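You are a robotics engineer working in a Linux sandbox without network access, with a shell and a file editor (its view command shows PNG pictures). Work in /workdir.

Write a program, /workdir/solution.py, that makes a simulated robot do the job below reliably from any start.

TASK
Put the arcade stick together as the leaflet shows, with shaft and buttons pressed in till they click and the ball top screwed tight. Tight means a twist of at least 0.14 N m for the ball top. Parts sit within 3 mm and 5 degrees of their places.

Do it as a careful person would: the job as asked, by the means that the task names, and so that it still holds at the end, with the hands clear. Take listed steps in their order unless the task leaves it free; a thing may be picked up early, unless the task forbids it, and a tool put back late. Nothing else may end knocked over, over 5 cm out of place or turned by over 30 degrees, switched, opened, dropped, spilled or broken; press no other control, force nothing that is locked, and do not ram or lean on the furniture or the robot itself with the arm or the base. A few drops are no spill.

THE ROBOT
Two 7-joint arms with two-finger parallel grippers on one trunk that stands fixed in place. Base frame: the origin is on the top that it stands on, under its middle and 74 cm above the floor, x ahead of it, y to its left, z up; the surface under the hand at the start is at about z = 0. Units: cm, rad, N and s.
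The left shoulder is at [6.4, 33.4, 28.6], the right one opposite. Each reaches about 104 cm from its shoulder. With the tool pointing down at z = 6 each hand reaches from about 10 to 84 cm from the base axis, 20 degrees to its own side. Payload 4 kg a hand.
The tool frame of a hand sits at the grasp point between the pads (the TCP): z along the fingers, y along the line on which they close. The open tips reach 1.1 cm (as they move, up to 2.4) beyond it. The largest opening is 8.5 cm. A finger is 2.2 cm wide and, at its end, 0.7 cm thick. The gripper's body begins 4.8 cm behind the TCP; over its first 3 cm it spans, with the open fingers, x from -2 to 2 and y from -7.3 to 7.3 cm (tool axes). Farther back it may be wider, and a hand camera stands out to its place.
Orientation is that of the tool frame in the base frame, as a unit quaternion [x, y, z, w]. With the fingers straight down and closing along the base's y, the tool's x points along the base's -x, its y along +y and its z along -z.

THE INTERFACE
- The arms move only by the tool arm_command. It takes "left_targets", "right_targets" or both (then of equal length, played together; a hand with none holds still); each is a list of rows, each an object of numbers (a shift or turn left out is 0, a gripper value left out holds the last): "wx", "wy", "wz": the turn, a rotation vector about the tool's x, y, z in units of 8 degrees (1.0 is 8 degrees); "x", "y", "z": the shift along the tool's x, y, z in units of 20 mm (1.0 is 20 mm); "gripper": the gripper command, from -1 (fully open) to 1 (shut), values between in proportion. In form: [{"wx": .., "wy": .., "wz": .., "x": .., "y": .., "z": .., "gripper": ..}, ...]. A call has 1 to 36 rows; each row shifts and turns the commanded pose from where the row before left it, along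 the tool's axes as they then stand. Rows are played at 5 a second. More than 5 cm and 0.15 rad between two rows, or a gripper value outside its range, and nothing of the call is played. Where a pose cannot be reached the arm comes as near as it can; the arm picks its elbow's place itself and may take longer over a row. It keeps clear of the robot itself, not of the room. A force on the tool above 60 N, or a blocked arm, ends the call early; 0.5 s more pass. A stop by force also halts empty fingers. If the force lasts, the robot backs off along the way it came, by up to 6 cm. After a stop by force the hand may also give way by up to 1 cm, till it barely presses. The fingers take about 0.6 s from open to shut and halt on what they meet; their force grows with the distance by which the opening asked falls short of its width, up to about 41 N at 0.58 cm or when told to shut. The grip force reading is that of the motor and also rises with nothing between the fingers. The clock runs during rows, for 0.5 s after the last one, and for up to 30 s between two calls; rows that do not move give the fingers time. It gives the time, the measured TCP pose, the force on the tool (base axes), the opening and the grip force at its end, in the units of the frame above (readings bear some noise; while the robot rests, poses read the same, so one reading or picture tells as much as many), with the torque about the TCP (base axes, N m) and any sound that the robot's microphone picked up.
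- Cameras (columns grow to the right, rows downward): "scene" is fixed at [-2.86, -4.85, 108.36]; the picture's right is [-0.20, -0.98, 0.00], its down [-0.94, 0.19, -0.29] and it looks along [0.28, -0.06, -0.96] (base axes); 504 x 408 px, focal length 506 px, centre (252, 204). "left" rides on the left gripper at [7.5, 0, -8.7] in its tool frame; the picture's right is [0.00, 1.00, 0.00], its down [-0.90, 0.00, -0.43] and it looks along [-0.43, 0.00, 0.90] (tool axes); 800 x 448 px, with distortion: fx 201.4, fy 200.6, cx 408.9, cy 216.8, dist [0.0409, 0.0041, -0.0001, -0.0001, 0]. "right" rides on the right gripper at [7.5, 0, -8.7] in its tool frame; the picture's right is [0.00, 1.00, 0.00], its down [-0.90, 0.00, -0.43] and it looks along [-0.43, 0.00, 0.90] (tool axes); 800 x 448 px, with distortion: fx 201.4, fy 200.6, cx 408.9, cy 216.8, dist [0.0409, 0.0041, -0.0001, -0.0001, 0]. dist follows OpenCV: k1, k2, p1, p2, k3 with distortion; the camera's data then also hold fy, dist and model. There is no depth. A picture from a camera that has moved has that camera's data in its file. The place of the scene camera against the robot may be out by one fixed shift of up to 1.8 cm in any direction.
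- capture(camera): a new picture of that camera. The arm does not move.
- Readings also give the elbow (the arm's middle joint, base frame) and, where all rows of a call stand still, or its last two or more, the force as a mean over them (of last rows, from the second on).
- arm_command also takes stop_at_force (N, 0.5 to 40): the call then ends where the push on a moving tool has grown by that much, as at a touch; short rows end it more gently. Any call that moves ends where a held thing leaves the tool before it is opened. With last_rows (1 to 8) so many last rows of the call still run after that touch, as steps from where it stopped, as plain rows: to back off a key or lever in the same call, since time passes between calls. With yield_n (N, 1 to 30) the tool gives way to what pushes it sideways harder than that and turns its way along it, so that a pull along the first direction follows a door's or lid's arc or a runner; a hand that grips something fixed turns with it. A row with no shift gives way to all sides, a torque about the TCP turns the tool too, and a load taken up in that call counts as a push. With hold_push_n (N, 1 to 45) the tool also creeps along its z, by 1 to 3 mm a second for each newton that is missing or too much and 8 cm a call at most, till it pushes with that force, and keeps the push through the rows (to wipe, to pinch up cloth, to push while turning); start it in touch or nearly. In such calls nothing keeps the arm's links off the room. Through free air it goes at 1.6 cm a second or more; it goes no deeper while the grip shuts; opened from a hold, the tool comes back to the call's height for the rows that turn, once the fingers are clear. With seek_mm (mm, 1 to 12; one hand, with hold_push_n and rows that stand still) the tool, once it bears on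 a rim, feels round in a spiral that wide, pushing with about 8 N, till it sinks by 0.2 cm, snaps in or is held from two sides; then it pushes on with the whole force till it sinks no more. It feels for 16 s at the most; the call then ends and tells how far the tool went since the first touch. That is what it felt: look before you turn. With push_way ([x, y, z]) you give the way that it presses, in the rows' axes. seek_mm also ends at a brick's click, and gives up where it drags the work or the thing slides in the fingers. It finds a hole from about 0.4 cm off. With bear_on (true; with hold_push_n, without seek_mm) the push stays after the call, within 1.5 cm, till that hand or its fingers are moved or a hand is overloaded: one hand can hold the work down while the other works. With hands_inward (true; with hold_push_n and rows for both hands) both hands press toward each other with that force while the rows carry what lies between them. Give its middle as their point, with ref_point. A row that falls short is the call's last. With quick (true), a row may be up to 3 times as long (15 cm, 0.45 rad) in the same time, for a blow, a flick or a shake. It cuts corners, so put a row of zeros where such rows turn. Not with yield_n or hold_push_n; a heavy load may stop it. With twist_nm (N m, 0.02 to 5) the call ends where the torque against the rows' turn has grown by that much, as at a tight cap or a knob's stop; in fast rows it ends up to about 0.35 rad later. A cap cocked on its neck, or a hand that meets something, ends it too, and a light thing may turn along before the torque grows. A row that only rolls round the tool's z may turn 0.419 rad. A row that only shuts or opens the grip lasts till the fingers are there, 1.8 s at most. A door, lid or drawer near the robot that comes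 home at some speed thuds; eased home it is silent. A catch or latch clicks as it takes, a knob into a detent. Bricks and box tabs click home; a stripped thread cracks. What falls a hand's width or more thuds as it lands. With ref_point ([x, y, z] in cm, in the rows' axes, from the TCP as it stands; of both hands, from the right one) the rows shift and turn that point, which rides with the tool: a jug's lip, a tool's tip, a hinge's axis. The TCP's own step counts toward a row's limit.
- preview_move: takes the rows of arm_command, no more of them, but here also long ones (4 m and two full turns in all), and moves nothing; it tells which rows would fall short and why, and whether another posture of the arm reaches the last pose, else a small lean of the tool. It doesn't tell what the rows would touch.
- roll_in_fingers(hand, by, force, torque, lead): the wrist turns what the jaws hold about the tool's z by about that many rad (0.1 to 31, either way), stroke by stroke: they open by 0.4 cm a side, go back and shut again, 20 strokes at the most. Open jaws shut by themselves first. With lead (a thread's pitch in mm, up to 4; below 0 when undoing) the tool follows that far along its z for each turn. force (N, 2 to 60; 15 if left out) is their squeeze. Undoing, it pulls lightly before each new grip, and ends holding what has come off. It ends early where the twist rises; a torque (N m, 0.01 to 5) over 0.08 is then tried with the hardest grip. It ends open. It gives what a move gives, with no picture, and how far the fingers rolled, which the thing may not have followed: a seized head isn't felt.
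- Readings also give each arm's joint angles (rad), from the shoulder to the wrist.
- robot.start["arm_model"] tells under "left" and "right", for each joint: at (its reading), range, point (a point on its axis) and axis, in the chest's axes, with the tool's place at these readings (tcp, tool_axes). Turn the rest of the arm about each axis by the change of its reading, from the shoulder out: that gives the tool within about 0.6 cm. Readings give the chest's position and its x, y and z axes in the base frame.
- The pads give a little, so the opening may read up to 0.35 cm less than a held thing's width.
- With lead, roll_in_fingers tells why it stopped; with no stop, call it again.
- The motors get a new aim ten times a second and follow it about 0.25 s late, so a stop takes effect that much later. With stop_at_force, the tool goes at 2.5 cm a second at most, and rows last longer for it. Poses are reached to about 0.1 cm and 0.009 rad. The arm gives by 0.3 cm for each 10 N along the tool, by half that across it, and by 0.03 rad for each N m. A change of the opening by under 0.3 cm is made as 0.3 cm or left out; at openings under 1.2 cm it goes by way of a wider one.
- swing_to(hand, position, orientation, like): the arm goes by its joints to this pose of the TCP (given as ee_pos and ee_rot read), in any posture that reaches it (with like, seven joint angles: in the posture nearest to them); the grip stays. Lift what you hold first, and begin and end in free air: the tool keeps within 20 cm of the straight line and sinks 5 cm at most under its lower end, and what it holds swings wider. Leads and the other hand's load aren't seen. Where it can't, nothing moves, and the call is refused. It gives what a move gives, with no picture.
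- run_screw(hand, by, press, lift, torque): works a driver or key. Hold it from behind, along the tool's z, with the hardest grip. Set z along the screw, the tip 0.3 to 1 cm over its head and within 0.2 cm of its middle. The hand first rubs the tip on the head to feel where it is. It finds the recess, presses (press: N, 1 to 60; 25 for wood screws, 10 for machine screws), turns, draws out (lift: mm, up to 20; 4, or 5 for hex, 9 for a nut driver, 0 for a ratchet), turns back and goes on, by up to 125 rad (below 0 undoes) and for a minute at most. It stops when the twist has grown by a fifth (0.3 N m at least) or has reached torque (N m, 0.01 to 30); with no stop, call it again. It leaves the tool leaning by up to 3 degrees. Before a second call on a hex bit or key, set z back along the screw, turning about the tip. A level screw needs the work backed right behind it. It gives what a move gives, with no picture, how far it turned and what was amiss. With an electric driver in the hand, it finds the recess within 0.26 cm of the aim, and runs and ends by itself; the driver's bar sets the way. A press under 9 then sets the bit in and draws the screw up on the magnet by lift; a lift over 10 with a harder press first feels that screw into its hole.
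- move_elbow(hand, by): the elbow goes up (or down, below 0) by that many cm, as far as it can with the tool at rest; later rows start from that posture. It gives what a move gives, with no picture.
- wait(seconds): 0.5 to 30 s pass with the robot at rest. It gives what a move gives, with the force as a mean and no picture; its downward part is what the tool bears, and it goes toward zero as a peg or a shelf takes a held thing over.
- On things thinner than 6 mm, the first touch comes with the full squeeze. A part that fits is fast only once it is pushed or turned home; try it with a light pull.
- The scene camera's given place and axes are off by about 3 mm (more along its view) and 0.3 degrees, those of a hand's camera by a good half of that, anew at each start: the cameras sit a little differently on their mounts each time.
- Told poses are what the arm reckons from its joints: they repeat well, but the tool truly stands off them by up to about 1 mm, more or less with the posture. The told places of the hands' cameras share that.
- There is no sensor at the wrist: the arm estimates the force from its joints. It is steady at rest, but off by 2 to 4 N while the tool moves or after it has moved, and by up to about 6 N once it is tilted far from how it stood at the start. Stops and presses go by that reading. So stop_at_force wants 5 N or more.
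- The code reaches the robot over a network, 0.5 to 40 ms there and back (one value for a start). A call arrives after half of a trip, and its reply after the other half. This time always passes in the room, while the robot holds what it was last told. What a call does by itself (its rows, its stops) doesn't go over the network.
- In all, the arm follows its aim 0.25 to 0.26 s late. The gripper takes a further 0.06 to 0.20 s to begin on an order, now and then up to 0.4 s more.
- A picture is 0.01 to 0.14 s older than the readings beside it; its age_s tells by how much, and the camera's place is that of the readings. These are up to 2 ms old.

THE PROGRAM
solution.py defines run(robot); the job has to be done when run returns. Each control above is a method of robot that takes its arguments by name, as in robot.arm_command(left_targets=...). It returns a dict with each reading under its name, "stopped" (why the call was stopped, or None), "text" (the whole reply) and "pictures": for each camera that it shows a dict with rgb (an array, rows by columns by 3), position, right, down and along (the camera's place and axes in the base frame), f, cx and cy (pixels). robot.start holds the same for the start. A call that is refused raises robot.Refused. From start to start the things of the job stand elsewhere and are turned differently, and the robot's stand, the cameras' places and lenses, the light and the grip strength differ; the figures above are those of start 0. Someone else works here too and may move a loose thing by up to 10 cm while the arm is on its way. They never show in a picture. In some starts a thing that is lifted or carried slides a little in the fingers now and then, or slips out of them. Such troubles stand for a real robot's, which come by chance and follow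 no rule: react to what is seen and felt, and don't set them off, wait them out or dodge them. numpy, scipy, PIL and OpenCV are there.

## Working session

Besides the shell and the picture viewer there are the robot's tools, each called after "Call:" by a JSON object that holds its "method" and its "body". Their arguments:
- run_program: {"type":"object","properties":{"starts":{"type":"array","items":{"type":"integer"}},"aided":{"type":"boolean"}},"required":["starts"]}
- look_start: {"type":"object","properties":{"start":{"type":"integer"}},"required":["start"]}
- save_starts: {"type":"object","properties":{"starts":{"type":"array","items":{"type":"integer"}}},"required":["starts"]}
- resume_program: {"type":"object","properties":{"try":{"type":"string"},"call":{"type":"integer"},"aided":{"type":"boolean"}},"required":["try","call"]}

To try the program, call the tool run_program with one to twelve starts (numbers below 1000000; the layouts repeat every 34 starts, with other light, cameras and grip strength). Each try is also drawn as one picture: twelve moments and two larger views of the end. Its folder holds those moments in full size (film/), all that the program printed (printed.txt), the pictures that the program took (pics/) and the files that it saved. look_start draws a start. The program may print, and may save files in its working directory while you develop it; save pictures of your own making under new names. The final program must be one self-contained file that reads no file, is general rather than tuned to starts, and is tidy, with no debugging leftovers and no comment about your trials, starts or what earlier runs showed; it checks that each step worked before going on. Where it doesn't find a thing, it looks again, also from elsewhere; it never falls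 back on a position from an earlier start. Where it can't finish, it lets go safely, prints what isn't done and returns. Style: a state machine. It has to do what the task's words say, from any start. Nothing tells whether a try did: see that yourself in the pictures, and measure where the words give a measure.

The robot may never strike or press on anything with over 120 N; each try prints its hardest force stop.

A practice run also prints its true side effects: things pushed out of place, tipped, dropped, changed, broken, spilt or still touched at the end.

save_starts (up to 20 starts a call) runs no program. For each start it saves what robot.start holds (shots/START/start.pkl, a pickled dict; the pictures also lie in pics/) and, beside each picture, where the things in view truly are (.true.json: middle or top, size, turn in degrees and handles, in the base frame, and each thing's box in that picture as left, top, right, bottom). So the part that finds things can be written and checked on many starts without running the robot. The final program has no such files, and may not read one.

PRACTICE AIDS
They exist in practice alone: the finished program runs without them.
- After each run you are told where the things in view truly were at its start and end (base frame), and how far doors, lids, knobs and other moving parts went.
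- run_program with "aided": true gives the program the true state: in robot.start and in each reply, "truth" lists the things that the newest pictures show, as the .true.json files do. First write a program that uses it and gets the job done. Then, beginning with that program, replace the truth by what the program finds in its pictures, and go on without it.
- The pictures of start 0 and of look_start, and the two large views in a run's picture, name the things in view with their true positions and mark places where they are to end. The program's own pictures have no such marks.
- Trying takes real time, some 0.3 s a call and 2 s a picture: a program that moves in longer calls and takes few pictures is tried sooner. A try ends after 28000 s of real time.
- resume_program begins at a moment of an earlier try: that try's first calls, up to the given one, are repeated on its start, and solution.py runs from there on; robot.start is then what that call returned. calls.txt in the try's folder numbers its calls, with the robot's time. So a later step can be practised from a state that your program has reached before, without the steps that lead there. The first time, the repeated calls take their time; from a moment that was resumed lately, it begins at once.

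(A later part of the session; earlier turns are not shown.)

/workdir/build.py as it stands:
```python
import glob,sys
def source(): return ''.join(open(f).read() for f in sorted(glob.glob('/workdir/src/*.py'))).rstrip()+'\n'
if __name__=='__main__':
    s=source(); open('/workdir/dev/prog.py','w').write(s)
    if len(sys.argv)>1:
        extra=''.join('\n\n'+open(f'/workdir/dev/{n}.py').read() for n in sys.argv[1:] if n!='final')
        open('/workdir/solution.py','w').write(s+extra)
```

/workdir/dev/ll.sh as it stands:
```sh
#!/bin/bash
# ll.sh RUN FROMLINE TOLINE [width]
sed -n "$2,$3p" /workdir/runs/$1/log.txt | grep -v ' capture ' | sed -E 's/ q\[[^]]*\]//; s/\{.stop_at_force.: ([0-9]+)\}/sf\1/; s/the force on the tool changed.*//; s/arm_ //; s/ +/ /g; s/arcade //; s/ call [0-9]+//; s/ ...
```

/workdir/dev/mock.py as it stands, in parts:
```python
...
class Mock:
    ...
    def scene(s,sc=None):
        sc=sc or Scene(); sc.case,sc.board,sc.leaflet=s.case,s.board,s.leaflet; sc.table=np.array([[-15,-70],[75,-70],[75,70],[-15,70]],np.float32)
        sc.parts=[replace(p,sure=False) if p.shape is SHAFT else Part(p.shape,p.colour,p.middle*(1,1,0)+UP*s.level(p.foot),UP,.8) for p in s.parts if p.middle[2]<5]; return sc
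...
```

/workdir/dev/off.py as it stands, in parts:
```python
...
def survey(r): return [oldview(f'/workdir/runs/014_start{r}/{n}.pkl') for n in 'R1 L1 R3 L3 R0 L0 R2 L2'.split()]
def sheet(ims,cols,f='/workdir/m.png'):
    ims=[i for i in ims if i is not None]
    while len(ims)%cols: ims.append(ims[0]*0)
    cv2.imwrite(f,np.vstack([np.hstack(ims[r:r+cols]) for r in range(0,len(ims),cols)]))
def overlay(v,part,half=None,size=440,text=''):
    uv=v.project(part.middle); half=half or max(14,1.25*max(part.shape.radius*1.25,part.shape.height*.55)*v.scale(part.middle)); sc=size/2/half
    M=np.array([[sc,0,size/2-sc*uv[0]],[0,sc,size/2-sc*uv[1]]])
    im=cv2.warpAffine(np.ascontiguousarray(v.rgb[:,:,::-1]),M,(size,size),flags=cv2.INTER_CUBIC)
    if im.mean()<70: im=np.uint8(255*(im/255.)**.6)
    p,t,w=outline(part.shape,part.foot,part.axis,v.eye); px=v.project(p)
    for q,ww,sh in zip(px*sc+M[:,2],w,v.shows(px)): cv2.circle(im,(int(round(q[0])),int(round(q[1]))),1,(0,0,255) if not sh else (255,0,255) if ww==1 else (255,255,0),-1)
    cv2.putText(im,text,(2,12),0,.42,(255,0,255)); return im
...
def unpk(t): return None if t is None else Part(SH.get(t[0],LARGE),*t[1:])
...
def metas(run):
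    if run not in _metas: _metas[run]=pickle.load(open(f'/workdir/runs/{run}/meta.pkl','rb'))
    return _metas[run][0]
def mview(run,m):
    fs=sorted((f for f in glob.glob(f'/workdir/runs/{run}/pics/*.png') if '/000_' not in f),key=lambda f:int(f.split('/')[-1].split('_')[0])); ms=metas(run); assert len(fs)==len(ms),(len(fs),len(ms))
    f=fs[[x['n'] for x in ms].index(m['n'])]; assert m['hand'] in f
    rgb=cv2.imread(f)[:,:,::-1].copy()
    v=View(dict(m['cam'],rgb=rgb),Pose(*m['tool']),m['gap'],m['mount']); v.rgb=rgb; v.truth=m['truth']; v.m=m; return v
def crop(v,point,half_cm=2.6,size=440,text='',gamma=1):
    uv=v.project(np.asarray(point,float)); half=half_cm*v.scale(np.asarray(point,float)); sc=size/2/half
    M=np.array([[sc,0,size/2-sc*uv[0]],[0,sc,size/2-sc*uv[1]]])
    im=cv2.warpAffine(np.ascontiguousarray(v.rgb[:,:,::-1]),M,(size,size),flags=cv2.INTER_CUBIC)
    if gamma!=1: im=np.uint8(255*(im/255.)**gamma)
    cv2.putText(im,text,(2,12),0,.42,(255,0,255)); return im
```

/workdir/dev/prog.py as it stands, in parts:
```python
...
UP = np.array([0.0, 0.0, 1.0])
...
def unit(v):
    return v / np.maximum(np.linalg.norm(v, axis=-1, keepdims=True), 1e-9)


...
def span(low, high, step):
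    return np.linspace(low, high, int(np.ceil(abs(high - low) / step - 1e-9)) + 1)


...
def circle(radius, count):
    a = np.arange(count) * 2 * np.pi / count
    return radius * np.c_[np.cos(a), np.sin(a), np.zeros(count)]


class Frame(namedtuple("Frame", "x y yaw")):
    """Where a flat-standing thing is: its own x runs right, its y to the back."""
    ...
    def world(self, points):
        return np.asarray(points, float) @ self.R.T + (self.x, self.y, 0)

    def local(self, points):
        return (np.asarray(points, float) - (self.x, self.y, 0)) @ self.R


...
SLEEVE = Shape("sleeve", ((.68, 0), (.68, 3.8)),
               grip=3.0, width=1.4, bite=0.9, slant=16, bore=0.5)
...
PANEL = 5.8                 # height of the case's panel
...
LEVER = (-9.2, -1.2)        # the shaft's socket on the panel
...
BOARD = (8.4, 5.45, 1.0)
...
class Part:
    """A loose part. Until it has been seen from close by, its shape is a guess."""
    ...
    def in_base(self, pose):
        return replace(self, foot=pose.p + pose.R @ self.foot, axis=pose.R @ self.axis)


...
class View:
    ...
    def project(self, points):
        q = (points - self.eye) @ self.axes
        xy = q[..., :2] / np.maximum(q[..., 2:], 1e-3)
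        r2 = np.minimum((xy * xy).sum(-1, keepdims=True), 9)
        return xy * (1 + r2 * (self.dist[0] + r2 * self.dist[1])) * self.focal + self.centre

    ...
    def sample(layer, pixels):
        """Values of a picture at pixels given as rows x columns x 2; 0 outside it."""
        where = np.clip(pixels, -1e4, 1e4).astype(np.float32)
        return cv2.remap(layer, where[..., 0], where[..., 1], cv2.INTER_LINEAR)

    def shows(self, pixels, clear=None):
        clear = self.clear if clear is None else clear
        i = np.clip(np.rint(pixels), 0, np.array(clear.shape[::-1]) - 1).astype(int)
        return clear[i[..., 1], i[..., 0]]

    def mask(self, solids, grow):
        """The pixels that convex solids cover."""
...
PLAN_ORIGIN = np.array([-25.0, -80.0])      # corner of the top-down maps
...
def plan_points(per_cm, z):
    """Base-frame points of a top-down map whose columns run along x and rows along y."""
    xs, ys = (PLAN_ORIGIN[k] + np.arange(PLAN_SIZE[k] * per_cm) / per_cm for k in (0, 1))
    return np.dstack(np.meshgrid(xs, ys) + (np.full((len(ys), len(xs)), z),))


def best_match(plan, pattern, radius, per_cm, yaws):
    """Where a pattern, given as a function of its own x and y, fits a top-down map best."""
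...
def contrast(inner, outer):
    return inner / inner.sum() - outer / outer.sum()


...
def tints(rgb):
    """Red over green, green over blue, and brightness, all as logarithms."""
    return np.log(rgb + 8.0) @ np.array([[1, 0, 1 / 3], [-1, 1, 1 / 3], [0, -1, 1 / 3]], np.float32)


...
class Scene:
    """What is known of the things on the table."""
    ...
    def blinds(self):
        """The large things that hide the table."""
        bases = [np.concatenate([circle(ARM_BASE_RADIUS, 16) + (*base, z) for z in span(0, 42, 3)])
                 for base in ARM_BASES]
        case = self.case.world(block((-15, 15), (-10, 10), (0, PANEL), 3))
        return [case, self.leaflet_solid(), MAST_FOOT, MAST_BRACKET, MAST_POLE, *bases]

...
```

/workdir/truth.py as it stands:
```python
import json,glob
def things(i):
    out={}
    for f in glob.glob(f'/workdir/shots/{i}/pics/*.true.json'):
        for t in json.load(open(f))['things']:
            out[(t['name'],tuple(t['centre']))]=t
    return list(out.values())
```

Call:
{"method": "run_program", "body": {"starts": [28,29,30,31,32,33,19,20], "aided": true}}

```text
start 28: the program ran to its end; ended at 350 s after 251 calls; force stops 0; side effects: none; picture: runs/024_start28/film.png
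truly, at the start (base frame, cm): shaft sleeve middle [46.5, 29.0, 1.9], turned 141.0 degrees; dust collar middle [10.6, 19.0, 0.6], turned -72.0 degrees; large arcade button middle [47.0, -4.9, 1.4], turned -11.0 degrees; large arcade button middle [13.1, 7.7, 1.4], turned 41.0 degrees; large arcade button middle [57.0, -19.7, 1.4], turned 139.0 degrees; large arcade button middle [38.4, -38.1, 1.4], turned -179.0 degrees; large arcade button middle [8.6, -13.5, 1.4], turned 128.0 degrees; large arcade button middle [23.7, -13.0, 1.4], turned 78.0 degrees; large arcade button middle [41.7, -22.3, 1.4], turned -67.0 degrees; large arcade button middle [18.3, -25.8, 1.4], turned -62.0 degrees; small arcade button middle [46.7, 12.9, 1.4], turned -90.0 degrees; small arcade button middle [20.7, 36.0, 1.4], turned 47.0 degrees; lever shaft middle [33.3, 43.4, 4.5], turned 111.0 degrees; ball top middle [33.3, 31.1, 2.7], turned -101.0 degrees; peg board middle [32.5, 37.2, 1.3], turned -69.0 degrees; leaflet middle [61.2, 12.2, 13.3], turned -91.0 degrees
truly, at the end (base frame, cm): shaft sleeve middle [46.5, 29.0, 1.9], turned 141.0 degrees; dust collar middle [10.6, 19.0, 0.6], turned -72.0 degrees; large arcade button middle [47.0, -4.9, 1.4], turned -11.0 degrees; large arcade button middle [13.1, 7.7, 1.4], turned 41.0 degrees; large arcade button middle [57.0, -19.7, 1.4], turned 139.0 degrees; large arcade button middle [38.4, -38.1, 1.4], turned -179.0 degrees; large arcade button middle [8.6, -13.5, 1.4], turned 128.0 degrees; large arcade button middle [23.7, -13.0, 1.4], turned 78.0 degrees; large arcade button middle [41.7, -22.3, 1.4], turned -67.0 degrees; large arcade button middle [18.3, -25.8, 1.4], turned -62.0 degrees; small arcade button middle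 [46.7, 12.9, 1.4], turned -90.0 degrees; small arcade button middle [20.7, 36.0, 1.4], turned 47.0 degrees; lever shaft middle [40.3, 23.9, 0.5], turned 130.0 degrees; ball top middle [33.3, 31.1, 2.7], turned -100.0 degrees; peg board middle [32.4, 37.2, 1.3], turned -67.0 degrees; leaflet middle [61.2, 12.2, 13.3], turned -91.0 degrees
Stopping: too many tries to survey
Not done: metal shaft, black sleeve, black dust collar, red ball top
fitted 10 sim 350 real 946 0sur 10los 10see 10cho 10ins 10cho 10sur 10cho 10ins 10cho 10sur 10cho 10sur 10cho 10ins 10cho 10sur 10cho 10see 10cho 10ins 10aim 10aim 10cho 10sur 10cho 10ins 10aim 10cho 10sur 10cho 10see 10cho 10ins 10cho 10sur 10giv

start 29: the program ran to its end; ended at 1414 s after 880 calls; force stops 0; side effects: none; picture: runs/024_start29/film.png
truly, at the start (base frame, cm): shaft sleeve middle [44.4, 17.5, 2.9], turned 106.0 degrees; dust collar middle [43.5, 23.7, 1.6], turned -42.0 degrees; large arcade button middle [38.8, -32.4, 1.4], turned 177.0 degrees; large arcade button middle [18.5, -21.7, 1.4], turned 155.0 degrees; large arcade button middle [30.3, -43.9, 1.4], turned 133.0 degrees; large arcade button middle [25.0, -25.7, 1.4], turned -156.0 degrees; large arcade button middle [46.2, -22.6, 1.4], turned 150.0 degrees; large arcade button middle [37.2, -23.3, 1.4], turned -154.0 degrees; large arcade button middle [39.7, -39.1, 1.4], turned -96.0 degrees; large arcade button middle [15.9, -38.4, 1.4], turned 126.0 degrees; small arcade button middle [41.2, 37.0, 1.4], turned 49.0 degrees; small arcade button middle [47.7, 6.0, 1.4], turned 123.0 degrees; lever shaft middle [45.6, 29.8, 4.5], turned 91.0 degrees; ball top middle [23.7, 19.1, 1.7], turned 55.0 degrees; leaflet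 middle [62.4, -3.6, 13.3], turned -90.0 degrees; arcade stick case middle [33.5, -3.6, 2.9], turned -90.0 degrees
truly, at the end (base frame, cm): shaft sleeve middle [32.3, 5.6, 7.7], turned -176.0 degrees; dust collar middle [32.3, 5.6, 6.4], turned -80.0 degrees; large arcade button middle [38.8, -32.4, 1.4], turned 177.0 degrees; large arcade button middle [18.5, -21.7, 1.4], turned 155.0 degrees; large arcade button middle [30.3, -43.9, 1.4], turned 133.0 degrees; large arcade button middle [25.0, -25.7, 1.4], turned -156.0 degrees; large arcade button middle [46.2, -22.6, 1.4], turned 150.0 degrees; large arcade button middle [37.2, -23.3, 1.4], turned -154.0 degrees; large arcade button middle [39.7, -39.1, 1.4], turned -96.0 degrees; large arcade button middle [15.9, -38.4, 1.4], turned 126.0 degrees; small arcade button middle [41.2, 37.0, 1.4], turned 49.0 degrees; small arcade button middle [47.7, 6.0, 1.4], turned 123.0 degrees; ball top middle [32.3, 5.6, 11.4], turned 10.0 degrees; peg board middle [42.6, 24.2, 1.3], turned -89.0 degrees
The arcade stick is put together.
fitted 14 sim 1414 real 4131 0sur 10los 10see 10cho 10ins 10aim 10aim 10gra 10car 10set 10cho 10ins 10aim 10gra 10car 10car 10ali 11los 11see 11sur 11cho 11ins 11cho 11ins 11aim 11gra 11car 11set 11cho 11ins 11aim 11aim 11gra 11car 11set 11cho 11ins 11aim 11gra 11car 11car 12aim 12aim 12los 12see 12sur 12cho 12ins 12aim 12gra 1

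start 30: the program ran to its end; ended at 278 s after 199 calls; force stops 0; side effects: none; picture: runs/024_start30/film.png
truly, at the start (base frame, cm): shaft sleeve middle [13.5, 12.3, 1.9], turned -102.0 degrees; dust collar middle [33.9, 16.4, 1.6], turned 76.0 degrees; large arcade button middle [43.9, -45.4, 1.4], turned 175.0 degrees; large arcade button middle [44.7, -38.0, 1.4], turned 96.0 degrees; large arcade button middle [20.4, -38.8, 1.4], turned -101.0 degrees; large arcade button middle [13.6, 1.7, 1.4], turned -36.0 degrees; large arcade button middle [11.6, -24.9, 1.4], turned -157.0 degrees; large arcade button middle [45.6, -25.4, 1.4], turned -15.0 degrees; large arcade button middle [27.2, -43.6, 1.4], turned 69.0 degrees; large arcade button middle [11.0, -16.3, 1.4], turned -56.0 degrees; small arcade button middle [23.2, 18.9, 1.4], turned -123.0 degrees; small arcade button middle [56.6, 28.9, 1.4], turned -148.0 degrees; lever shaft middle [37.6, 27.0, 4.5], turned 90.0 degrees; ball top middle [30.0, 38.2, 1.7], turned -164.0 degrees; leaflet middle [61.8, -0.2, 13.3], turned -88.0 degrees; arcade stick case middle [33.5, -3.6, 2.9], turned -90.0 degrees
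truly, at the end (base frame, cm): shaft sleeve middle [13.5, 12.3, 1.9], turned -102.0 degrees; dust collar middle [33.6, 16.4, 1.6], turned 79.0 degrees; large arcade button middle [43.9, -45.4, 1.4], turned 175.0 degrees; large arcade button middle [44.7, -38.0, 1.4], turned 96.0 degrees; large arcade button middle [20.4, -38.8, 1.4], turned -101.0 degrees; large arcade button middle [13.6, 1.7, 1.4], turned -36.0 degrees; large arcade button middle [11.6, -24.9, 1.4], turned -157.0 degrees; large arcade button middle [45.6, -25.4, 1.4], turned -15.0 degrees; large arcade button middle [27.2, -43.6, 1.4], turned 69.0 degrees; large arcade button middle [11.0, -16.3, 1.4], turned -56.0 degrees; small arcade button middle [23.2, 18.9, 1.4], turned -123.0 degrees; small arcade button middle [56.6, 28.9, 1.4], turned -148.0 degrees; lever shaft middle [35.8, 15.7, 1.5], turned 167.0 degrees; ball top middle [30.0, 38.2, 1.7], turned -164.0 degrees; peg board middle [34.6, 21.5, 1.3], turned -91.0 degrees
Stopping: too many tries to survey
Not done: metal shaft, black sleeve, black dust collar, red ball top
fitted 10 sim 278 real 767 0sur 10los 10see 10cho 10ins 10cho 10sur 10cho 10sur 10cho 10sur 10cho 10sur 10cho 10see 10sur 10cho 10sur 10cho 10ins 10cho 10ins 10cho 10see 10sur 10giv

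start 31: the program ran to its end; ended at 693 s after 453 calls; force stops 0; side effects: none; picture: runs/024_start31/film.png
truly, at the start (base frame, cm): shaft sleeve middle [40.7, 5.1, 1.9], turned 71.0 degrees; dust collar middle [22.4, 9.6, 0.6], turned -79.0 degrees; large arcade button middle [32.4, -45.5, 1.4], turned -75.0 degrees; large arcade button middle [24.6, -40.9, 1.4], turned -109.0 degrees; large arcade button middle [35.6, -37.9, 1.4], turned 16.0 degrees; large arcade button middle [14.5, -41.9, 1.4], turned -115.0 degrees; large arcade button middle [49.0, -17.6, 1.4], turned -112.0 degrees; large arcade button middle [40.0, -44.6, 1.4], turned 5.0 degrees; large arcade button middle [51.6, -53.3, 1.4], turned -159.0 degrees; large arcade button middle [48.6, -30.7, 1.4], turned 29.0 degrees; small arcade button middle [60.0, 10.0, 1.4], turned 113.0 degrees; small arcade button middle [28.0, 22.9, 1.4], turned 54.0 degrees; lever shaft middle [40.3, 23.0, 4.5], turned 93.0 degrees; ball top middle [47.5, -8.2, 1.7], turned -46.0 degrees; leaflet middle [62.7, -15.7, 13.3], turned -90.0 degrees; peg board middle [37.6, 17.3, 1.3], turned -87.0 degrees
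truly, at the end (base frame, cm): shaft sleeve middle [40.7, 5.1, 1.9], turned 71.0 degrees; dust collar middle [22.4, 9.6, 0.6], turned -79.0 degrees; large arcade button middle [32.4, -45.5, 1.4], turned -75.0 degrees; large arcade button middle [24.6, -40.9, 1.4], turned -109.0 degrees; large arcade button middle [35.6, -37.9, 1.4], turned 16.0 degrees; large arcade button middle [14.5, -41.9, 1.4], turned -115.0 degrees; large arcade button middle [49.0, -17.6, 1.4], turned -112.0 degrees; large arcade button middle [40.0, -44.6, 1.4], turned 5.0 degrees; large arcade button middle [51.6, -53.3, 1.4], turned -159.0 degrees; large arcade button middle [48.6, -30.7, 1.4], turned 29.0 degrees; small arcade button middle [60.0, 10.0, 1.4], turned 113.0 degrees; small arcade button middle [28.0, 22.9, 1.4], turned 54.0 degrees; lever shaft middle [45.1, 35.5, 0.5], turned 41.0 degrees; ball top middle [47.5, -8.2, 1.7], turned -46.0 degrees; leaflet middle [62.7, -15.7, 13.3], turned -90.0 degrees; peg board middle [37.6, 17.3, 1.3], turned -87.0 degrees
Stopping: too many tries to aim
Not done: metal shaft, black sleeve, black dust collar, red ball top
fitted 10 sim 693 real 1775 0sur 10los 10see 10cho 10ins 10cho 10sur 10cho 10ins 10aim 10gra 10car 10set 10cho 10ins 10aim 10aim 10aim 10aim 10gra 10car 10set 10cho 10ins 10aim 10gra 10car 10set 10cho 10ins 10aim 10gra 10car 10set 10cho 10ins 10aim 10gra 10car 10set 10cho 10ins 10aim 10gra 10car 10set 10cho 10ins 10aim 10aim 1

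start 32: the program ran to its end; ended at 495 s after 230 calls; force stops 0; side effects: none; picture: runs/024_start32/film.png
truly, at the start (base frame, cm): shaft sleeve middle [46.5, -2.3, 1.9], turned -99.0 degrees; dust collar middle [16.0, 20.4, 0.6], turned 161.0 degrees; large arcade button middle [22.2, -27.3, 1.4], turned 30.0 degrees; large arcade button middle [51.6, -42.8, 1.4], turned 91.0 degrees; large arcade button middle [10.0, -21.5, 1.4], turned -138.0 degrees; large arcade button middle [43.3, -45.6, 1.4], turned 160.0 degrees; large arcade button middle [48.8, -14.1, 1.4], turned 18.0 degrees; large arcade button middle [28.0, -45.2, 1.4], turned 19.0 degrees; large arcade button middle [16.8, -18.1, 1.4], turned 20.0 degrees; large arcade button middle [38.9, -30.7, 1.4], turned 57.0 degrees; small arcade button middle [15.3, 13.4, 1.4], turned -15.0 degrees; small arcade button middle [46.4, 33.4, 1.4], turned 101.0 degrees; lever shaft middle [40.2, 29.6, 4.5], turned 93.0 degrees; ball top middle [51.2, 18.1, 1.7], turned 134.0 degrees; leaflet middle [62.4, -8.6, 13.3], turned -90.0 degrees; arcade stick case middle [33.5, -8.6, 2.9], turned -90.0 degrees
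truly, at the end (base frame, cm): dust collar middle [32.2, 0.6, 6.4], turned 133.0 degrees; large arcade button middle [22.2, -27.3, 1.4], turned 30.0 degrees; large arcade button middle [51.6, -42.8, 1.4], turned 91.0 degrees; large arcade button middle [10.0, -21.5, 1.4], turned -138.0 degrees; large arcade button middle [43.3, -45.6, 1.4], turned 160.0 degrees; large arcade button middle [48.8, -14.1, 1.4], turned 18.0 degrees; large arcade button middle [28.0, -45.2, 1.4], turned 19.0 degrees; large arcade button middle [16.8, -18.1, 1.4], turned 20.0 degrees; large arcade button middle [38.9, -30.7, 1.4], turned 57.0 degrees; small arcade button middle [15.3, 13.4, 1.4], turned -15.0 degrees; small arcade button middle [46.4, 33.4, 1.4], turned 101.0 degrees; ball top middle [32.2, 0.6, 11.4], turned 0.0 degrees; peg board middle [37.4, 24.0, 1.3], turned -87.0 degrees; leaflet middle [62.4, -8.6, 13.3], turned -90.0 degrees
The arcade stick is put together.
fitted 14 sim 494 real 1573 0sur 10car 10ali 11car 11ali 12car 12ali 13cho 13ins 13aim 13cho 13ins 13aim 13cho 13sur 13cho 13ins 13aim

start 33: the program ran to its end; ended at 377 s after 271 calls; force stops 0; side effects: none; picture: runs/024_start33/film.png
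truly, at the start (base frame, cm): shaft sleeve middle [43.7, 42.8, 1.9], turned -101.0 degrees; dust collar middle [52.5, 37.1, 0.6], turned -9.0 degrees; large arcade button middle [38.8, -34.1, 1.4], turned -21.0 degrees; large arcade button middle [26.6, -19.2, 1.4], turned -177.0 degrees; large arcade button middle [52.1, -28.7, 1.4], turned 48.0 degrees; large arcade button middle [47.5, -21.2, 1.4], turned -72.0 degrees; large arcade button middle [13.7, -15.1, 1.4], turned -1.0 degrees; large arcade button middle [38.3, -44.4, 1.4], turned -164.0 degrees; large arcade button middle [20.9, -23.3, 1.4], turned -85.0 degrees; large arcade button middle [47.2, -36.4, 1.4], turned -133.0 degrees; small arcade button middle [17.9, 1.7, 1.4], turned -104.0 degrees; small arcade button middle [31.3, 44.0, 1.4], turned -157.0 degrees; lever shaft middle [41.7, 35.2, 4.5], turned 96.0 degrees; ball top middle [33.7, 34.0, 2.7], turned -126.0 degrees; peg board middle [39.3, 29.4, 1.3], turned -84.0 degrees; leaflet middle [58.7, 5.7, 13.3], turned -95.0 degrees
truly, at the end (base frame, cm): shaft sleeve middle [43.7, 42.8, 1.9], turned -101.0 degrees; dust collar middle [52.5, 37.1, 0.6], turned -9.0 degrees; large arcade button middle [38.8, -34.1, 1.4], turned -21.0 degrees; large arcade button middle [26.6, -19.2, 1.4], turned -177.0 degrees; large arcade button middle [52.1, -28.7, 1.4], turned 48.0 degrees; large arcade button middle [47.5, -21.2, 1.4], turned -72.0 degrees; large arcade button middle [13.7, -15.1, 1.4], turned -1.0 degrees; large arcade button middle [38.3, -44.4, 1.4], turned -164.0 degrees; large arcade button middle [20.9, -23.3, 1.4], turned -85.0 degrees; large arcade button middle [47.2, -36.4, 1.4], turned -133.0 degrees; small arcade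 button middle [17.9, 1.7, 1.4], turned -104.0 degrees; lever shaft middle [33.9, 19.5, 0.5], turned 47.0 degrees; ball top middle [33.6, 34.0, 2.7], turned -126.0 degrees; peg board middle [39.3, 29.5, 1.3], turned -84.0 degrees
Stopping: too many tries to survey
Not done: metal shaft, black sleeve, black dust collar, red ball top
fitted 10 sim 376 real 1011 0sur 10los 10see 10sur 10cho 10ins 10cho 10ins 10cho 10ins 10cho 10sur 10cho 10ins 10cho 10sur 10cho 10ins 10cho 10sur 10cho 10ins 10cho 10see 10sur 10cho 10ins 10cho 10sur 10cho 10ins 10cho 10see 10sur 10giv

start 19: the program ran to its end; ended at 603 s after 420 calls; force stops 0; side effects: none; picture: runs/024_start19/film.png
truly, at the start (base frame, cm): shaft sleeve middle [47.4, -6.6, 1.9], turned -6.0 degrees; dust collar middle [31.1, 31.3, 0.6], turned 126.0 degrees; large arcade button middle [31.1, -40.7, 1.4], turned -80.0 degrees; large arcade button middle [42.0, -41.5, 1.4], turned -180.0 degrees; large arcade button middle [16.8, -56.2, 1.4], turned -72.0 degrees; large arcade button middle [20.9, -38.1, 1.4], turned 17.0 degrees; large arcade button middle [14.9, -22.6, 1.4], turned 146.0 degrees; large arcade button middle [46.1, -59.4, 1.4], turned 64.0 degrees; large arcade button middle [47.2, -35.4, 1.4], turned -172.0 degrees; large arcade button middle [31.4, -52.5, 1.4], turned -166.0 degrees; small arcade button middle [21.9, 4.7, 1.4], turned -94.0 degrees; small arcade button middle [18.5, 19.6, 1.4], turned 122.0 degrees; lever shaft middle [43.5, 20.4, 4.5], turned 95.0 degrees; ball top middle [30.7, 11.1, 1.7], turned 84.0 degrees; leaflet middle [62.5, -11.3, 13.3], turned -92.0 degrees; arcade stick case middle [33.5, -13.6, 2.9], turned -90.0 degrees
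truly, at the end (base frame, cm): shaft sleeve middle [47.4, -6.6, 1.9], turned -6.0 degrees; dust collar middle [31.1, 31.3, 0.6], turned 126.0 degrees; large arcade button middle [31.1, -40.7, 1.4], turned -80.0 degrees; large arcade button middle [42.0, -41.5, 1.4], turned -180.0 degrees; large arcade button middle [16.8, -56.2, 1.4], turned -72.0 degrees; large arcade button middle [20.9, -38.1, 1.4], turned 17.0 degrees; large arcade button middle [14.9, -22.6, 1.4], turned 146.0 degrees; large arcade button middle [46.1, -59.4, 1.4], turned 64.0 degrees; large arcade button middle [47.2, -35.4, 1.4], turned -172.0 degrees; large arcade button middle [31.4, -52.5, 1.4], turned -166.0 degrees; small arcade button middle [21.9, 4.7, 1.4], turned -94.0 degrees; small arcade button middle [18.5, 19.6, 1.4], turned 122.0 degrees; lever shaft middle [12.5, 10.0, 3.5], turned 24.0 degrees; ball top middle [30.7, 11.1, 1.7], turned 84.0 degrees; leaflet middle [62.5, -11.3, 13.3], turned -92.0 degrees; peg board middle [41.0, 14.7, 1.3], turned -85.0 degrees
Stopping: too many tries to survey
Not done: metal shaft, black sleeve, black dust collar, red ball top
fitted 10 sim 603 real 1613 0sur 10los 10see 10sur 10cho 10sur 10cho 10sur 10cho 10sur 10cho 10ins 10cho 10see 10sur 10cho 10sur 10cho 10ins 10aim 10cho 10see 10cho 10ins 10aim 10aim 10aim 10gra 10car 10set 10cho 10ins 10cho 10ins 10cho 10ins 10aim 10gra 10car 10set 10cho 10ins 10aim 10aim 10cho 10sur 10cho 10sur 10cho 10ins 1

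start 20: the program ran to its end; ended at 483 s after 400 calls; force stops 0; side effects: none; picture: runs/024_start20/film.png
truly, at the start (base frame, cm): shaft sleeve middle [16.4, 17.7, 1.9], turned 26.0 degrees; dust collar middle [17.1, 36.1, 0.6], turned -101.0 degrees; large arcade button middle [37.3, -35.3, 1.4], turned -71.0 degrees; large arcade button middle [10.9, -22.8, 1.4], turned 53.0 degrees; large arcade button middle [28.1, -15.8, 1.4], turned 119.0 degrees; large arcade button middle [47.4, 4.0, 1.4], turned -69.0 degrees; large arcade button middle [15.9, -3.2, 1.4], turned 125.0 degrees; large arcade button middle [45.2, -14.2, 1.4], turned 14.0 degrees; large arcade button middle [15.4, 6.3, 1.4], turned -55.0 degrees; large arcade button middle [17.7, -14.1, 1.4], turned 6.0 degrees; small arcade button middle [51.0, 34.5, 1.4], turned -31.0 degrees; small arcade button middle [48.6, 20.8, 1.4], turned 123.0 degrees; lever shaft middle [41.0, 40.2, 4.5], turned 87.0 degrees; ball top middle [29.6, 54.4, 1.7], turned 99.0 degrees; leaflet middle [62.4, 6.4, 13.3], turned -90.0 degrees; arcade stick case middle [33.5, 6.4, 2.9], turned -90.0 degrees
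truly, at the end (base frame, cm): shaft sleeve middle [32.3, 15.6, 7.7], turned 31.0 degrees; dust collar middle [17.1, 36.1, 0.6], turned -101.0 degrees; large arcade button middle [37.3, -35.3, 1.4], turned -71.0 degrees; large arcade button middle [10.9, -22.8, 1.4], turned 53.0 degrees; large arcade button middle [28.1, -15.8, 1.4], turned 119.0 degrees; large arcade button middle [47.4, 4.0, 1.4], turned -69.0 degrees; large arcade button middle [15.9, -3.2, 1.4], turned 125.0 degrees; large arcade button middle [45.2, -14.2, 1.4], turned 14.0 degrees; large arcade button middle [15.4, 6.3, 1.4], turned -55.0 degrees; large arcade button middle [17.7, -14.1, 1.4], turned 6.0 degrees; small arcade button middle [51.0, 34.5, 1.4], turned -31.0 degrees; small arcade button middle [48.6, 20.8, 1.4], turned 123.0 degrees; ball top middle [29.6, 54.4, 1.7], turned 99.0 degrees; peg board middle [37.8, 34.9, 1.3], turned -93.0 degrees
Stopping: too many tries to survey
Not done: black sleeve, black dust collar, red ball top
fitted 11 sim 483 real 1349 0sur 10car 10ali 11car 11ali 11see 11sur 11cho 11ins 11cho 11ins 11cho 11sur 11cho 11ins 11cho 11ins 11cho 11sur 11cho 11ins 11cho 11ins 11cho 11sur 11cho 11ins 11cho 11ins 11cho 11see 11sur 11cho 11ins 11cho 11ins 11cho 11sur 11cho 11ins 11rec 11cho 11ins 11rec 11cho 11ins 11cho 11ins 11cho 11see 1
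```

```bash
cd /workdir; n=$(grep -n "CARRY step 11" runs/024_start20/log.txt | head -1 | cut -d: -f1); dev/ll.sh 024_start20 $n $((n+52)) 150
```

```text
CARRY step 11 t=91
 75 93.5 r n10 p[32.37 15.32 16.8 ] y-15.1/-0.2/-0.1 F[-1 0 -2] g1.32 
ALIGN step 11 t=94
 find_load: foot [-0.03 0. 4.59]->[-0.21 0.04 5. ] slant -0.1->0.2 s0.56 ~ shaft sleeve err[-0.01 0.1 -0.4 ] tilt 0
 fit_case: [33.43 6.46] 270.03 true [33.5, 6.4] -90.0 met 0.45
 77 95.1 r n5 p[32.33 15.33 24.12] y-14.9/-0.3/0.0 F[-1 -2 -2] g1.32 
 fit_case: [33.39 7.03] 270.07 true [33.5, 6.4] -90.0 met 0.44
 aim [32.36 15.34 10.49]
CARRY step 11 t=95
 80 96.8 r n4 p[32.18 15.33 17.23] y-15.1/0.0/0.2 F[1 1 -1] g1.32 
ALIGN step 11 t=97
 find_load: foot [-0.21 0.04 5. ]->[-0.21 0.04 5.02] slant 0.2->0.4 s0.56 ~ shaft sleeve err[-0.02 0.03 -0.49] tilt 0
 fit_case: [33.42 6.45] 269.99 true [33.5, 6.4] -90.0 met 0.44
 aim [32.01 15.65 10.92]
INSERT step 11 t=97
 82 97.8 r n2 p[31.97 15.65 17.28] y-15.1/0.3/-0.0 F[1 -1 -1] g1.32 
 83 99.1 r n4 p[32. 15.67 16.01] y-15.1/0.3/-0.0 F[2 0 -2] g1.32 sf7 
 84 104.0 r n22 p[32.02 15.66 11.09] y-14.9/0.4/0.1 F[3 0 -2] g1.32 sf7 
 85 104.9 r n1 p[31.95 15.66 11.04] y-14.9/0.4/0.1 F[1 -1 -3] g2.32 
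 86 106.0 r n3 p[31.99 15.62 13.57] y-15.1/0.4/0.1 F[0 0 -2] g2.32 
CHECK step 11 t=106
 87 107.4 r n2 p[31.96 15.64 14.05] y-15.1/0.2/0.1 F[0 0 -3] g7.07 
 fit_case: [33.45 6.44] 270.01 true [33.5, 6.4] -90.0 met 0.38
 refine: seated s0.83 dz -0.37 ~ lever shaft err[-0.06 0.09 0.23] tilt 0
 90 109.2 r n6 p[32.19 15.66 15.49] y-41.3/0.1/-0.0 F[0 0 -2] g7.07 
 fit_case: [33.47 6.49] 270.00 true [33.5, 6.4] -90.0 met 0.48
 refine: seated s0.85 dz -0.41 ~ lever shaft err[-0.04 0.08 0.19] tilt 0
 93 112.2 r n12 p[32.28 15.64 15.52] y-109.6/0.0/0.0 F[1 -2 -2] g7.07 
 fit_case: [33.27 6.5 ] 269.91 true [33.5, 6.4] -90.0 met 0.61
 refine: seated s0.55 dz -0.31 ~ lever shaft err[-0.17 0.08 0.29] tilt 0
 96 115.2 r n12 p[32.01 15.65 15.45] y-178.3/-0.1/-0.2 F[-1 -1 -1] g7.07 
 fit_case: [33.34 6.37] 270.05 true [33.5, 6.4] -90.0 met 0.45
 refine: seated s0.64 dz -0.45 ~ lever shaft err[-0.16 0.03 0.15] tilt 0
SEEK step 11 t=115
 98 116.6 r n4 p[32.04 15.66 16.48] y-178.3/0.0/-0.2 F[0 -1 -1] g7.07 sf30 
 100 122.2 r n25 p[33.28 3.29 20.83] y-12.5/0.3/0.2 F[1 0 -1] g8.53 
 103 124.9 r n11 p[33.26 3.36 15.6 ] y-75.3/-0.1/-0.1 F[0 -1 0] g8.53 
 106 127.9 r n12 p[33.29 3.34 18.07] y-144.0/0.1/-0.2 F[1 -1 -2] g8.53 
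 fit_case: [33.23 6.46] 269.82 true [33.5, 6.4] -90.0 met 0.40
 fit_case: [33.35 6.37] 270.34 true [33.5, 6.4] -90.0 met 0.40
SURVEY step 11 t=128
 109 131.8 r n14 p[46.98 -42.12 34.08] y-90.0/-0.2/0.0 F[0 2 -2] g8.53 
 110 134.4 l n10 p[49.94 45.93 34.01] y139.9/0.2/0.2 F[0 0 0] g8.53 
```

```bash
cd /workdir; for k in 11 12 13; do echo step $k; for f in runs/0{19,21,22,24}_*/log.txt; do awk -v s=$k '/^[A-Z_]+ step/{on=($3==s&&$1=="CHECK")} on&&/seated/{printf "%s %s, ", $3,$5}' $f; done; echo; done; cd dev; python - <<'E'
from off import *
run='024_start20'; ms=[m for m in metas(run) if m['fitted']==11 and m['state'] in('ALIGN','CHECK')][1:5]
ims=[]
for m in ms:
    v=mview(run,m); p=Part(SLEEVE,'black',Frame(*m['case']).world((*LEVER,PANEL)),UP) if m['state']=='CHECK' else unpk(m['load']).in_base(v.tool)
    ims.append(overlay(v,p,size=300))
sheet(ims,4)
E
```

```text
step 11
s0.84 -0.02, s0.58 -0.17, s0.86 -0.07, s0.87 0.06, s0.87 0.03, s0.54 -0.18, s0.82 -0.06, s0.83 -0.03, s0.83 -0.12, s0.77 -0.05, s0.69 -0.05, s0.82 0.07, s0.69 0.02, s0.86 -0.04, s0.67 -0.03, s0.83 -0.37, s0.85 -0.41, s0.55 -0.31, s0.64 -0.45, s0.34 0.23, s0.46 0.17, s0.55 -0.37, s0.68 0.02, 
step 12
s0.79 0.11, s0.84 0.10, s0.76 -0.07, s0.83 0.02, s0.85 -0.02, s0.85 0.04, s0.78 -0.03, s0.79 -0.01, s0.85 0.23, s0.88 0.02, s0.76 -0.10, s0.82 0.04, s0.84 0.06, s0.66 -0.29, s0.76 0.10, s0.75 0.52, s0.63 0.21, s0.81 -0.29, 
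step 13
s0.75 -0.06, s0.73 -0.08, s0.71 -0.04, s0.66 -0.11, s0.76 -0.07, s0.75 -0.04, s0.69 -0.13, s0.71 -0.08, s0.74 -0.04, s0.70 -0.04, s0.72 -0.12, s0.74 -0.05, s0.70 -0.05, s0.72 0.19, s0.31 -0.08, s0.64 -0.11, 
```

View /workdir/m.png

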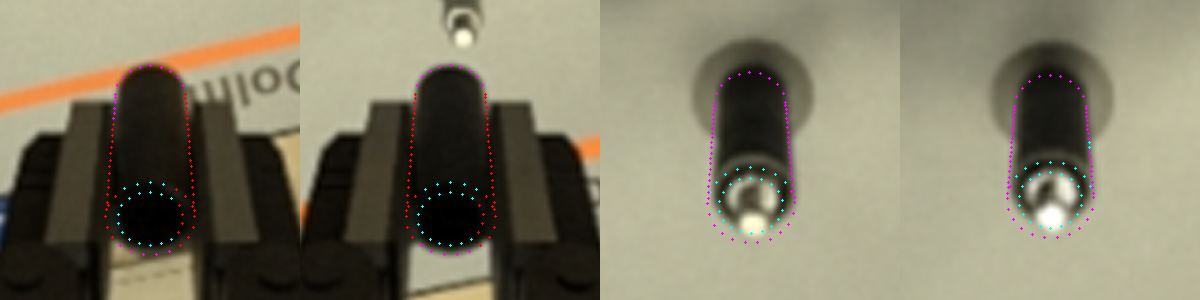

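```bash
cd /workdir/dev; grep -n "panel_edges" ../src/*.py; python - <<'E'
from off import *
ims=[]
for run,c in (('024_start28',(40.3,23.9,.5)),('024_start30',(35.8,15.7,1.5)),('024_start33',(33.9,19.5,.5)),('024_start31',None),('024_start19',None)):
    ms=[m for m in metas(run) if m['fitted']==10]; i0=[i for i,m in enumerate(ms) if m['state']=='LOST' or m['state']=='SEEK'][0]; ms=ms[i0:]
    def at(m): 
        T=[t for t in m['truth'] if 'lever' in t['name']]; return np.array(T[0]['centre']) if T else None
    S=[m for m in ms if m['state']=='SURVEY'][:8]; S=[(unit(mview(run,m).eye-at(m))[2],m) for m in S if at(m) is not None]; S=[m for _,m in sorted(S,key=lambda x:-x[0])[:2]]
    C=[m for m in ms if m['state'] in('INSPECT','AIM') and at(m) is not None and np.linalg.norm(unpk(m['part']).middle-at(m))<4]
    C=([m for m in C if m['state']=='INSPECT'][:2]+[m for m in C if m['state']=='AIM'][:2])
    row=[crop(mview(run,m),at(m),5.5,200,'%s %d %s'%(run[9:],m['n'],m['state'][:3])) for m in S+C]
    ims+=row+[np.zeros((200,200,3),np.uint8)]*(6-len(row))
sheet(ims,6)
E
```

```text
../src/40_fixed.py:39:def panel_edges(fitted):
../src/40_fixed.py:64:    points, tangents, facing = panel_edges(fitted)
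```

View /workdir/m.png

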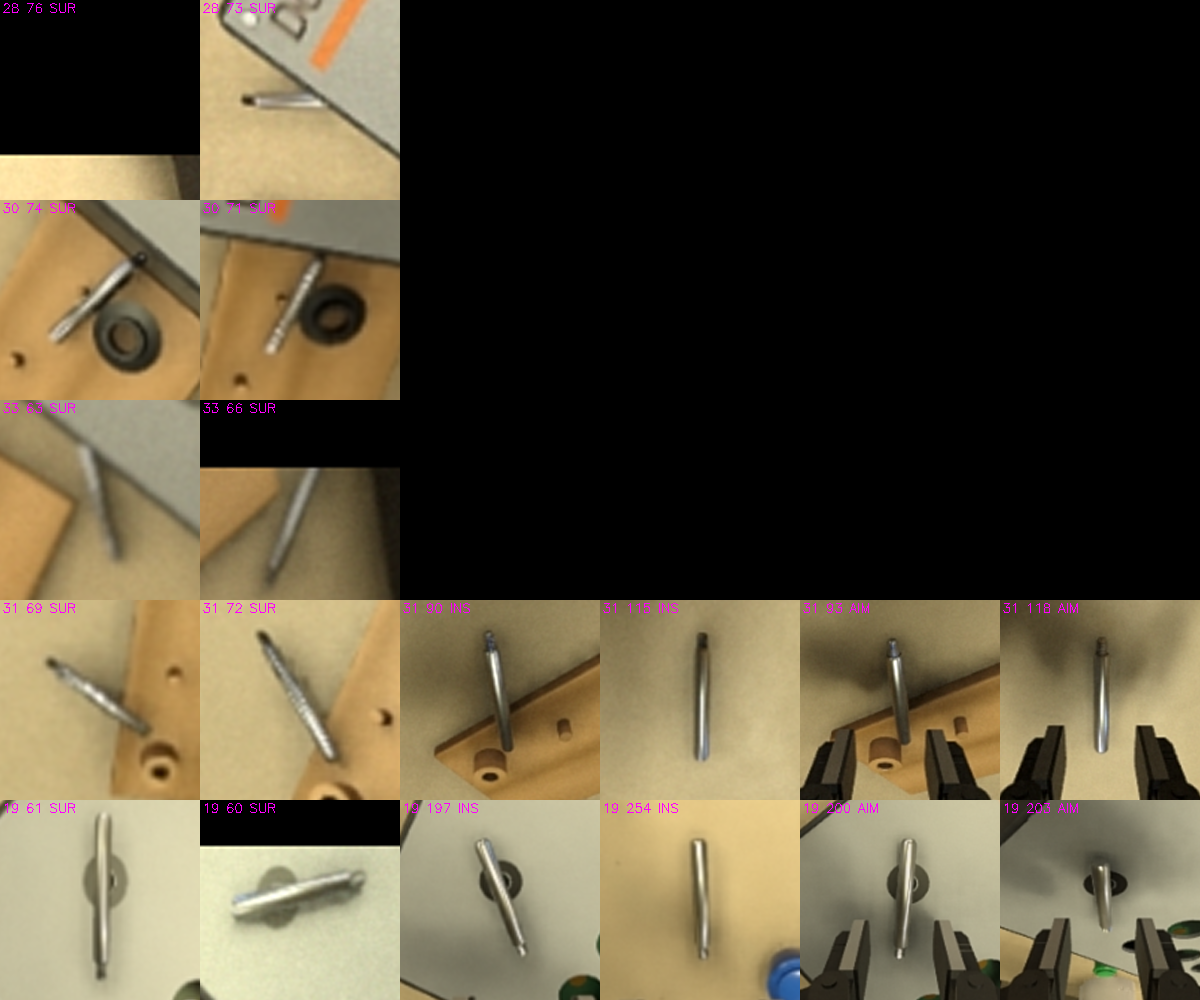

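```bash
cd /workdir; grep -E "identify|grip |^SET|^CARRY|^GRASP" runs/024_start31/log.txt | sed -n 10,44p | sed -E 's/ +/ /g; s/ \([0-9.]+s\)//; s/identify: metal shaft//; s/~ lever shaft//; s/step 10 call [0-9]+ t=[0-9]+//' | cut -c1-120
```

```text
 grip left cost 19.8 p[46.5 18.96 2.87] yp[150. -25.] open 3.1
  mid[43.97 19.95 0.45] ax[ 0.92 -0.4 -0. ] s0.54 err[-0.53 0.35 -0.65] tilt 104
 grip left cost 20.4 p[46.01 19.06 2.85] yp[156. -30.] open 2.1
GRASP 
CARRY 
SET_DOWN 
 grip left cost 1.4 p[47.4 32.91 6.53] yp[-76. 0.] open 3.1
  mid[47.46 33.15 0.45] ax[-0.23 0.97 -0. ] s0.59 err[ 0.56 -2.05 -0.05] tilt 90
 grip left cost 26.4 p[47.04 34.95 2.58] yp[-77. 0.] open 3.1
  mid[47.31 33.72 0.45] ax[ 0.22 -0.97 0. ] s0.57 err[ 0.41 -1.48 -0.05] tilt 90
 grip left cost 19.7 p[47.8 31.56 2.85] yp[103. -30.] open 3.1
  mid[47.08 34.14 0.45] ax[ 0.17 -0.99 0. ] s0.39 err[ 0.18 -1.06 -0.05] tilt 90
  mid[47.2 34.83 0.36] ax[-0.21 0.97 -0.07] s0.79 err[ 0.3 -0.37 -0.14] tilt 90
 grip left cost 16.0 p[46.95 35.26 2.62] yp[120. -10.] open 5.8
  mid[47.68 34.35 0.45] ax[ 0.23 -0.97 0. ] s0.47 err[ 0.78 -0.85 -0.05] tilt 90
  mid[47.44 34.74 0.45] ax[-0.15 0.99 -0. ] s0.49 err[ 0.54 -0.46 -0.05] tilt 90
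 grip left cost 27.5 p[47.16 36.57 2.58] yp[99. 0.] open 3.1
  mid[47.09 35.11 0.44] ax[-0.23 0.97 0. ] s0.50 err[ 0.19 -0.09 -0.06] tilt 90
 grip left cost 30.2 p[46.77 36.45 2.82] yp[103. 10.] open 3.1
GRASP 
CARRY 
SET_DOWN 
 grip left cost 3.6 p[28.76 34.7 6.1 ] yp[120. -5.] open 3.1
  mid[28.43 35.61 0.45] ax[-0.47 0.88 -0. ] s0.73 err[ 0.33 -0.09 -0.05] tilt 90
 grip left cost 35.2 p[27.43 37.47 2.86] yp[118. -15.] open 3.1
  mid[28.32 35.73 0.44] ax[-0.48 0.88 -0. ] s0.54 err[ 0.22 0.03 -0.06] tilt 90
 grip left cost 34.8 p[27.31 37.59 2.85] yp[119. -15.] open 3.1
GRASP 
CARRY 
SET_DOWN 
 grip left cost 16.5 p[27.94 36.04 4.58] yp[-60. 10.] open 3.1
  mid[28.53 35.18 0.45] ax[-0.48 0.88 -0. ] s0.85 err[ 0.03 0.08 -0.05] tilt 90
 grip left cost 36.1 p[27.53 37.04 2.86] yp[118. -15.] open 3.1
  mid[28.83 35.21 0.44] ax[-0.4 0.92 0. ] s0.44 err[ 0.33 0.11 -0.06] tilt 90
  mid[29.23 34.68 0.45] ax[-0.51 0.86 -0. ] s0.48 err[ 0.73 -0.42 -0.05] tilt 90
```

```bash
cd /workdir; sed -n 1,38p src/40_fixed.py | grep -v '^$' | cut -c1-150 | tail -32; grep -n -A7 "^def plan_points" src/*.py | cut -d- -f3- | head -12
```

```text
# -------------------------------------------- finding case, leaflet and board
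PLAN_ORIGIN = np.array([-25.0, -80.0])      # corner of the top-down maps
PLAN_SIZE = np.array([115.0, 160.0])
def plan_points(per_cm, z):
    """Base-frame points of a top-down map whose columns run along x and rows along y."""
    xs, ys = (PLAN_ORIGIN[k] + np.arange(PLAN_SIZE[k] * per_cm) / per_cm for k in (0, 1))
    return np.dstack(np.meshgrid(xs, ys) + (np.full((len(ys), len(xs)), z),))
def best_match(plan, pattern, radius, per_cm, yaws):
    """Where a pattern, given as a function of its own x and y, fits a top-down map best."""
    steps = np.arange(-radius * per_cm, radius * per_cm + 1) / per_cm
    x, y = np.meshgrid(steps, steps)
    best = (-np.inf, None)
    for yaw in yaws:
        c, s = np.cos(yaw), np.sin(yaw)
        fit = cv2.filter2D(plan, -1, pattern(c * x + s * y, c * y - s * x).astype(np.float32),
                           borderType=cv2.BORDER_CONSTANT)
        _, top, _, at = cv2.minMaxLoc(fit)
        if top > best[0]:
            best = (top, Frame(*(PLAN_ORIGIN + np.array(at) / per_cm), yaw))
    return best
def contrast(inner, outer):
    return inner / inner.sum() - outer / outer.sum()
def panel_pattern(x, y):
    marks = (np.abs(y - 5.6) < 0.5) & (np.abs(x + 5.5) < 8.3)
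    for step, radius in HOLES.items():
        marks |= np.hypot(x - step.place[0], y - step.place[1]) < radius
    return contrast((np.abs(x) < 14.2) & (np.abs(y) < 9.2) & ~marks, marks)
src/40_fixed.py:7:def plan_points(per_cm, z):
    """Base-frame points of a top-down map whose columns run along x and rows along y."""
    xs, ys = (PLAN_ORIGIN[k] + np.arange(PLAN_SIZE[k] * per_cm) / per_cm for k in (0, 1))
    return np.dstack(np.meshgrid(xs, ys) + (np.full((len(ys), len(xs)), z),))


def best_match(plan, pattern, radius, per_cm, yaws):
    """Where a pattern, given as a function of its own x and y, fits a top-down map best."""
```

```bash
cd /workdir/dev; cat > t36.py <<'E'
from off import *
def streak_pattern(x, y):
    near = (np.abs(x) < 5.2) & (np.abs(y) < 1.6)
    return contrast((np.abs(x) < 3.2) & (np.abs(y) < 0.45), near & ~((np.abs(x) < 3.8) & (np.abs(y) < 0.8)))
def guesses(views, grounds, scene):
    points = plan_points(4, 0.45)
    on_case = np.all(np.abs(scene.case.local(points)[..., :2]) < (14.5, 9.5), -1)
    on_board = np.all(np.abs(scene.board.local(points)[..., :2]) < BOARD[:2], -1)
    points[..., 2] += np.where(on_case, PANEL, BOARD[2] * on_board)
    table = cv2.fillConvexPoly(np.zeros(on_case.shape, np.uint8), np.int32((scene.table - PLAN_ORIGIN) * 4), 1) > 0
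    streaks, weights = 0, 0.3
    for view, ground in zip(views, grounds):
        pixels = view.project(points)
        plan = view.sample(view.image, pixels)
        tint = tints(plan)
        thin = np.abs(tint - tints(np.float32(cv2.medianBlur(np.uint8(plan), 11)))).sum(-1)
        rg, gb, _ = np.moveaxis(tint - ground, -1, 0)
        grey = (np.abs(rg) < 0.3) & (gb > -0.6) & (gb < 0.1)
        shown = view.shows(pixels) & table & (on_case | ~view.shows(pixels, view.mask(scene.blinds(), 2)))
        weight = shown * unit(view.eye - points)[..., 2] ** 4
        streaks, weights = streaks + weight * grey * np.minimum(thin / 0.4, 1), weights + weight
    plan, out = np.float32(streaks / weights), []
    global PLAN; PLAN=plan.copy()
    for _ in range(3):
        score, frame = best_match(plan, streak_pattern, 5.5, 4, np.radians(span(0, 170, 10)))
        cell = np.int32((np.array(frame[:2]) - PLAN_ORIGIN) * 4)
        cv2.circle(plan, cell.tolist(), 14, 0, -1)
        out.append((score, points[cell[1], cell[0]], frame.yaw))
    return out
ims=[]
for run in ['024_start%d'%k for k in (28,29,30,31,33,19)]:
    ms=metas(run); S=[m for m in ms if m['state']=='SURVEY' and m['fitted']==10]; sc=Scene()
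    for i in range(0,min(len(S)-7,16),8):
        g=S[i:i+8]; views=tuple([mview(run,m) for m in g if m['hand']==h] for h in ('left','right')); gr=sc.survey(views)
        T=[t for m in g for t in m['truth'] if 'lever' in t['name']]; c=np.array(T[0]['centre']) if T else np.zeros(3)
        t=time.time(); G=guesses(views[0]+views[1],[gr[0]]*4+[gr[1]]*4,sc)
        print(run[4:],c,' | '.join('%.2f d%.1f %s'%(s,np.linalg.norm(p-c),p[:2].round()) for s,p,y in G),'%.1fs'%(time.time()-t))
        if i==0: ims.append(np.uint8(PLAN[140:580,100:400]*255))
sheet(ims,5)
E
python t36.py
```

```text
start28 [40.3 23.9  0.5] 0.56 d51.0 [12. 66.] | 0.53 d55.1 [ 5. 66.] | 0.46 d32.9 [22. -4.] 1.2s
start28 [40.3 23.9  0.5] 0.42 d0.4 [40. 24.] | 0.39 d46.4 [20. 66.] | 0.40 d43.9 [27. 66.] 1.1s
start30 [35.8 15.7  1.5] 0.60 d0.2 [36. 16.] | 0.40 d14.1 [40.  3.] | 0.33 d79.3 [ 43. -63.] 1.1s
start30 [35.8 15.7  1.5] 0.54 d0.2 [36. 16.] | 0.41 d79.3 [ 43. -63.] | 0.41 d82.7 [ 60. -63.] 1.2s
start31 [44.5 19.6  1.1] 0.61 d35.3 [22. -8.] | 0.58 d30.5 [22. -1.] | 0.55 d0.7 [45. 20.] 1.2s
start33 [33.9 19.5  0.5] 0.56 d41.8 [35. 61.] | 0.57 d42.1 [28. 61.] | 0.55 d43.6 [22. 61.] 1.1s
start33 [33.9 19.5  0.5] 0.42 d0.5 [34. 20.] | 0.40 d30.7 [ 31. -10.] | 0.40 d28.1 [40. -7.] 1.1s
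start19 [31.5 -5.   6.3] 0.50 d0.4 [31. -5.] | 0.46 d70.3 [ 16. -73.] | 0.44 d72.2 [  9. -73.] 1.1s
start19 [31.5 -5.   6.3] 0.53 d0.3 [31. -5.] | 0.39 d8.3 [ 30. -13.] | 0.43 d12.3 [ 32. -17.] 1.3s
```

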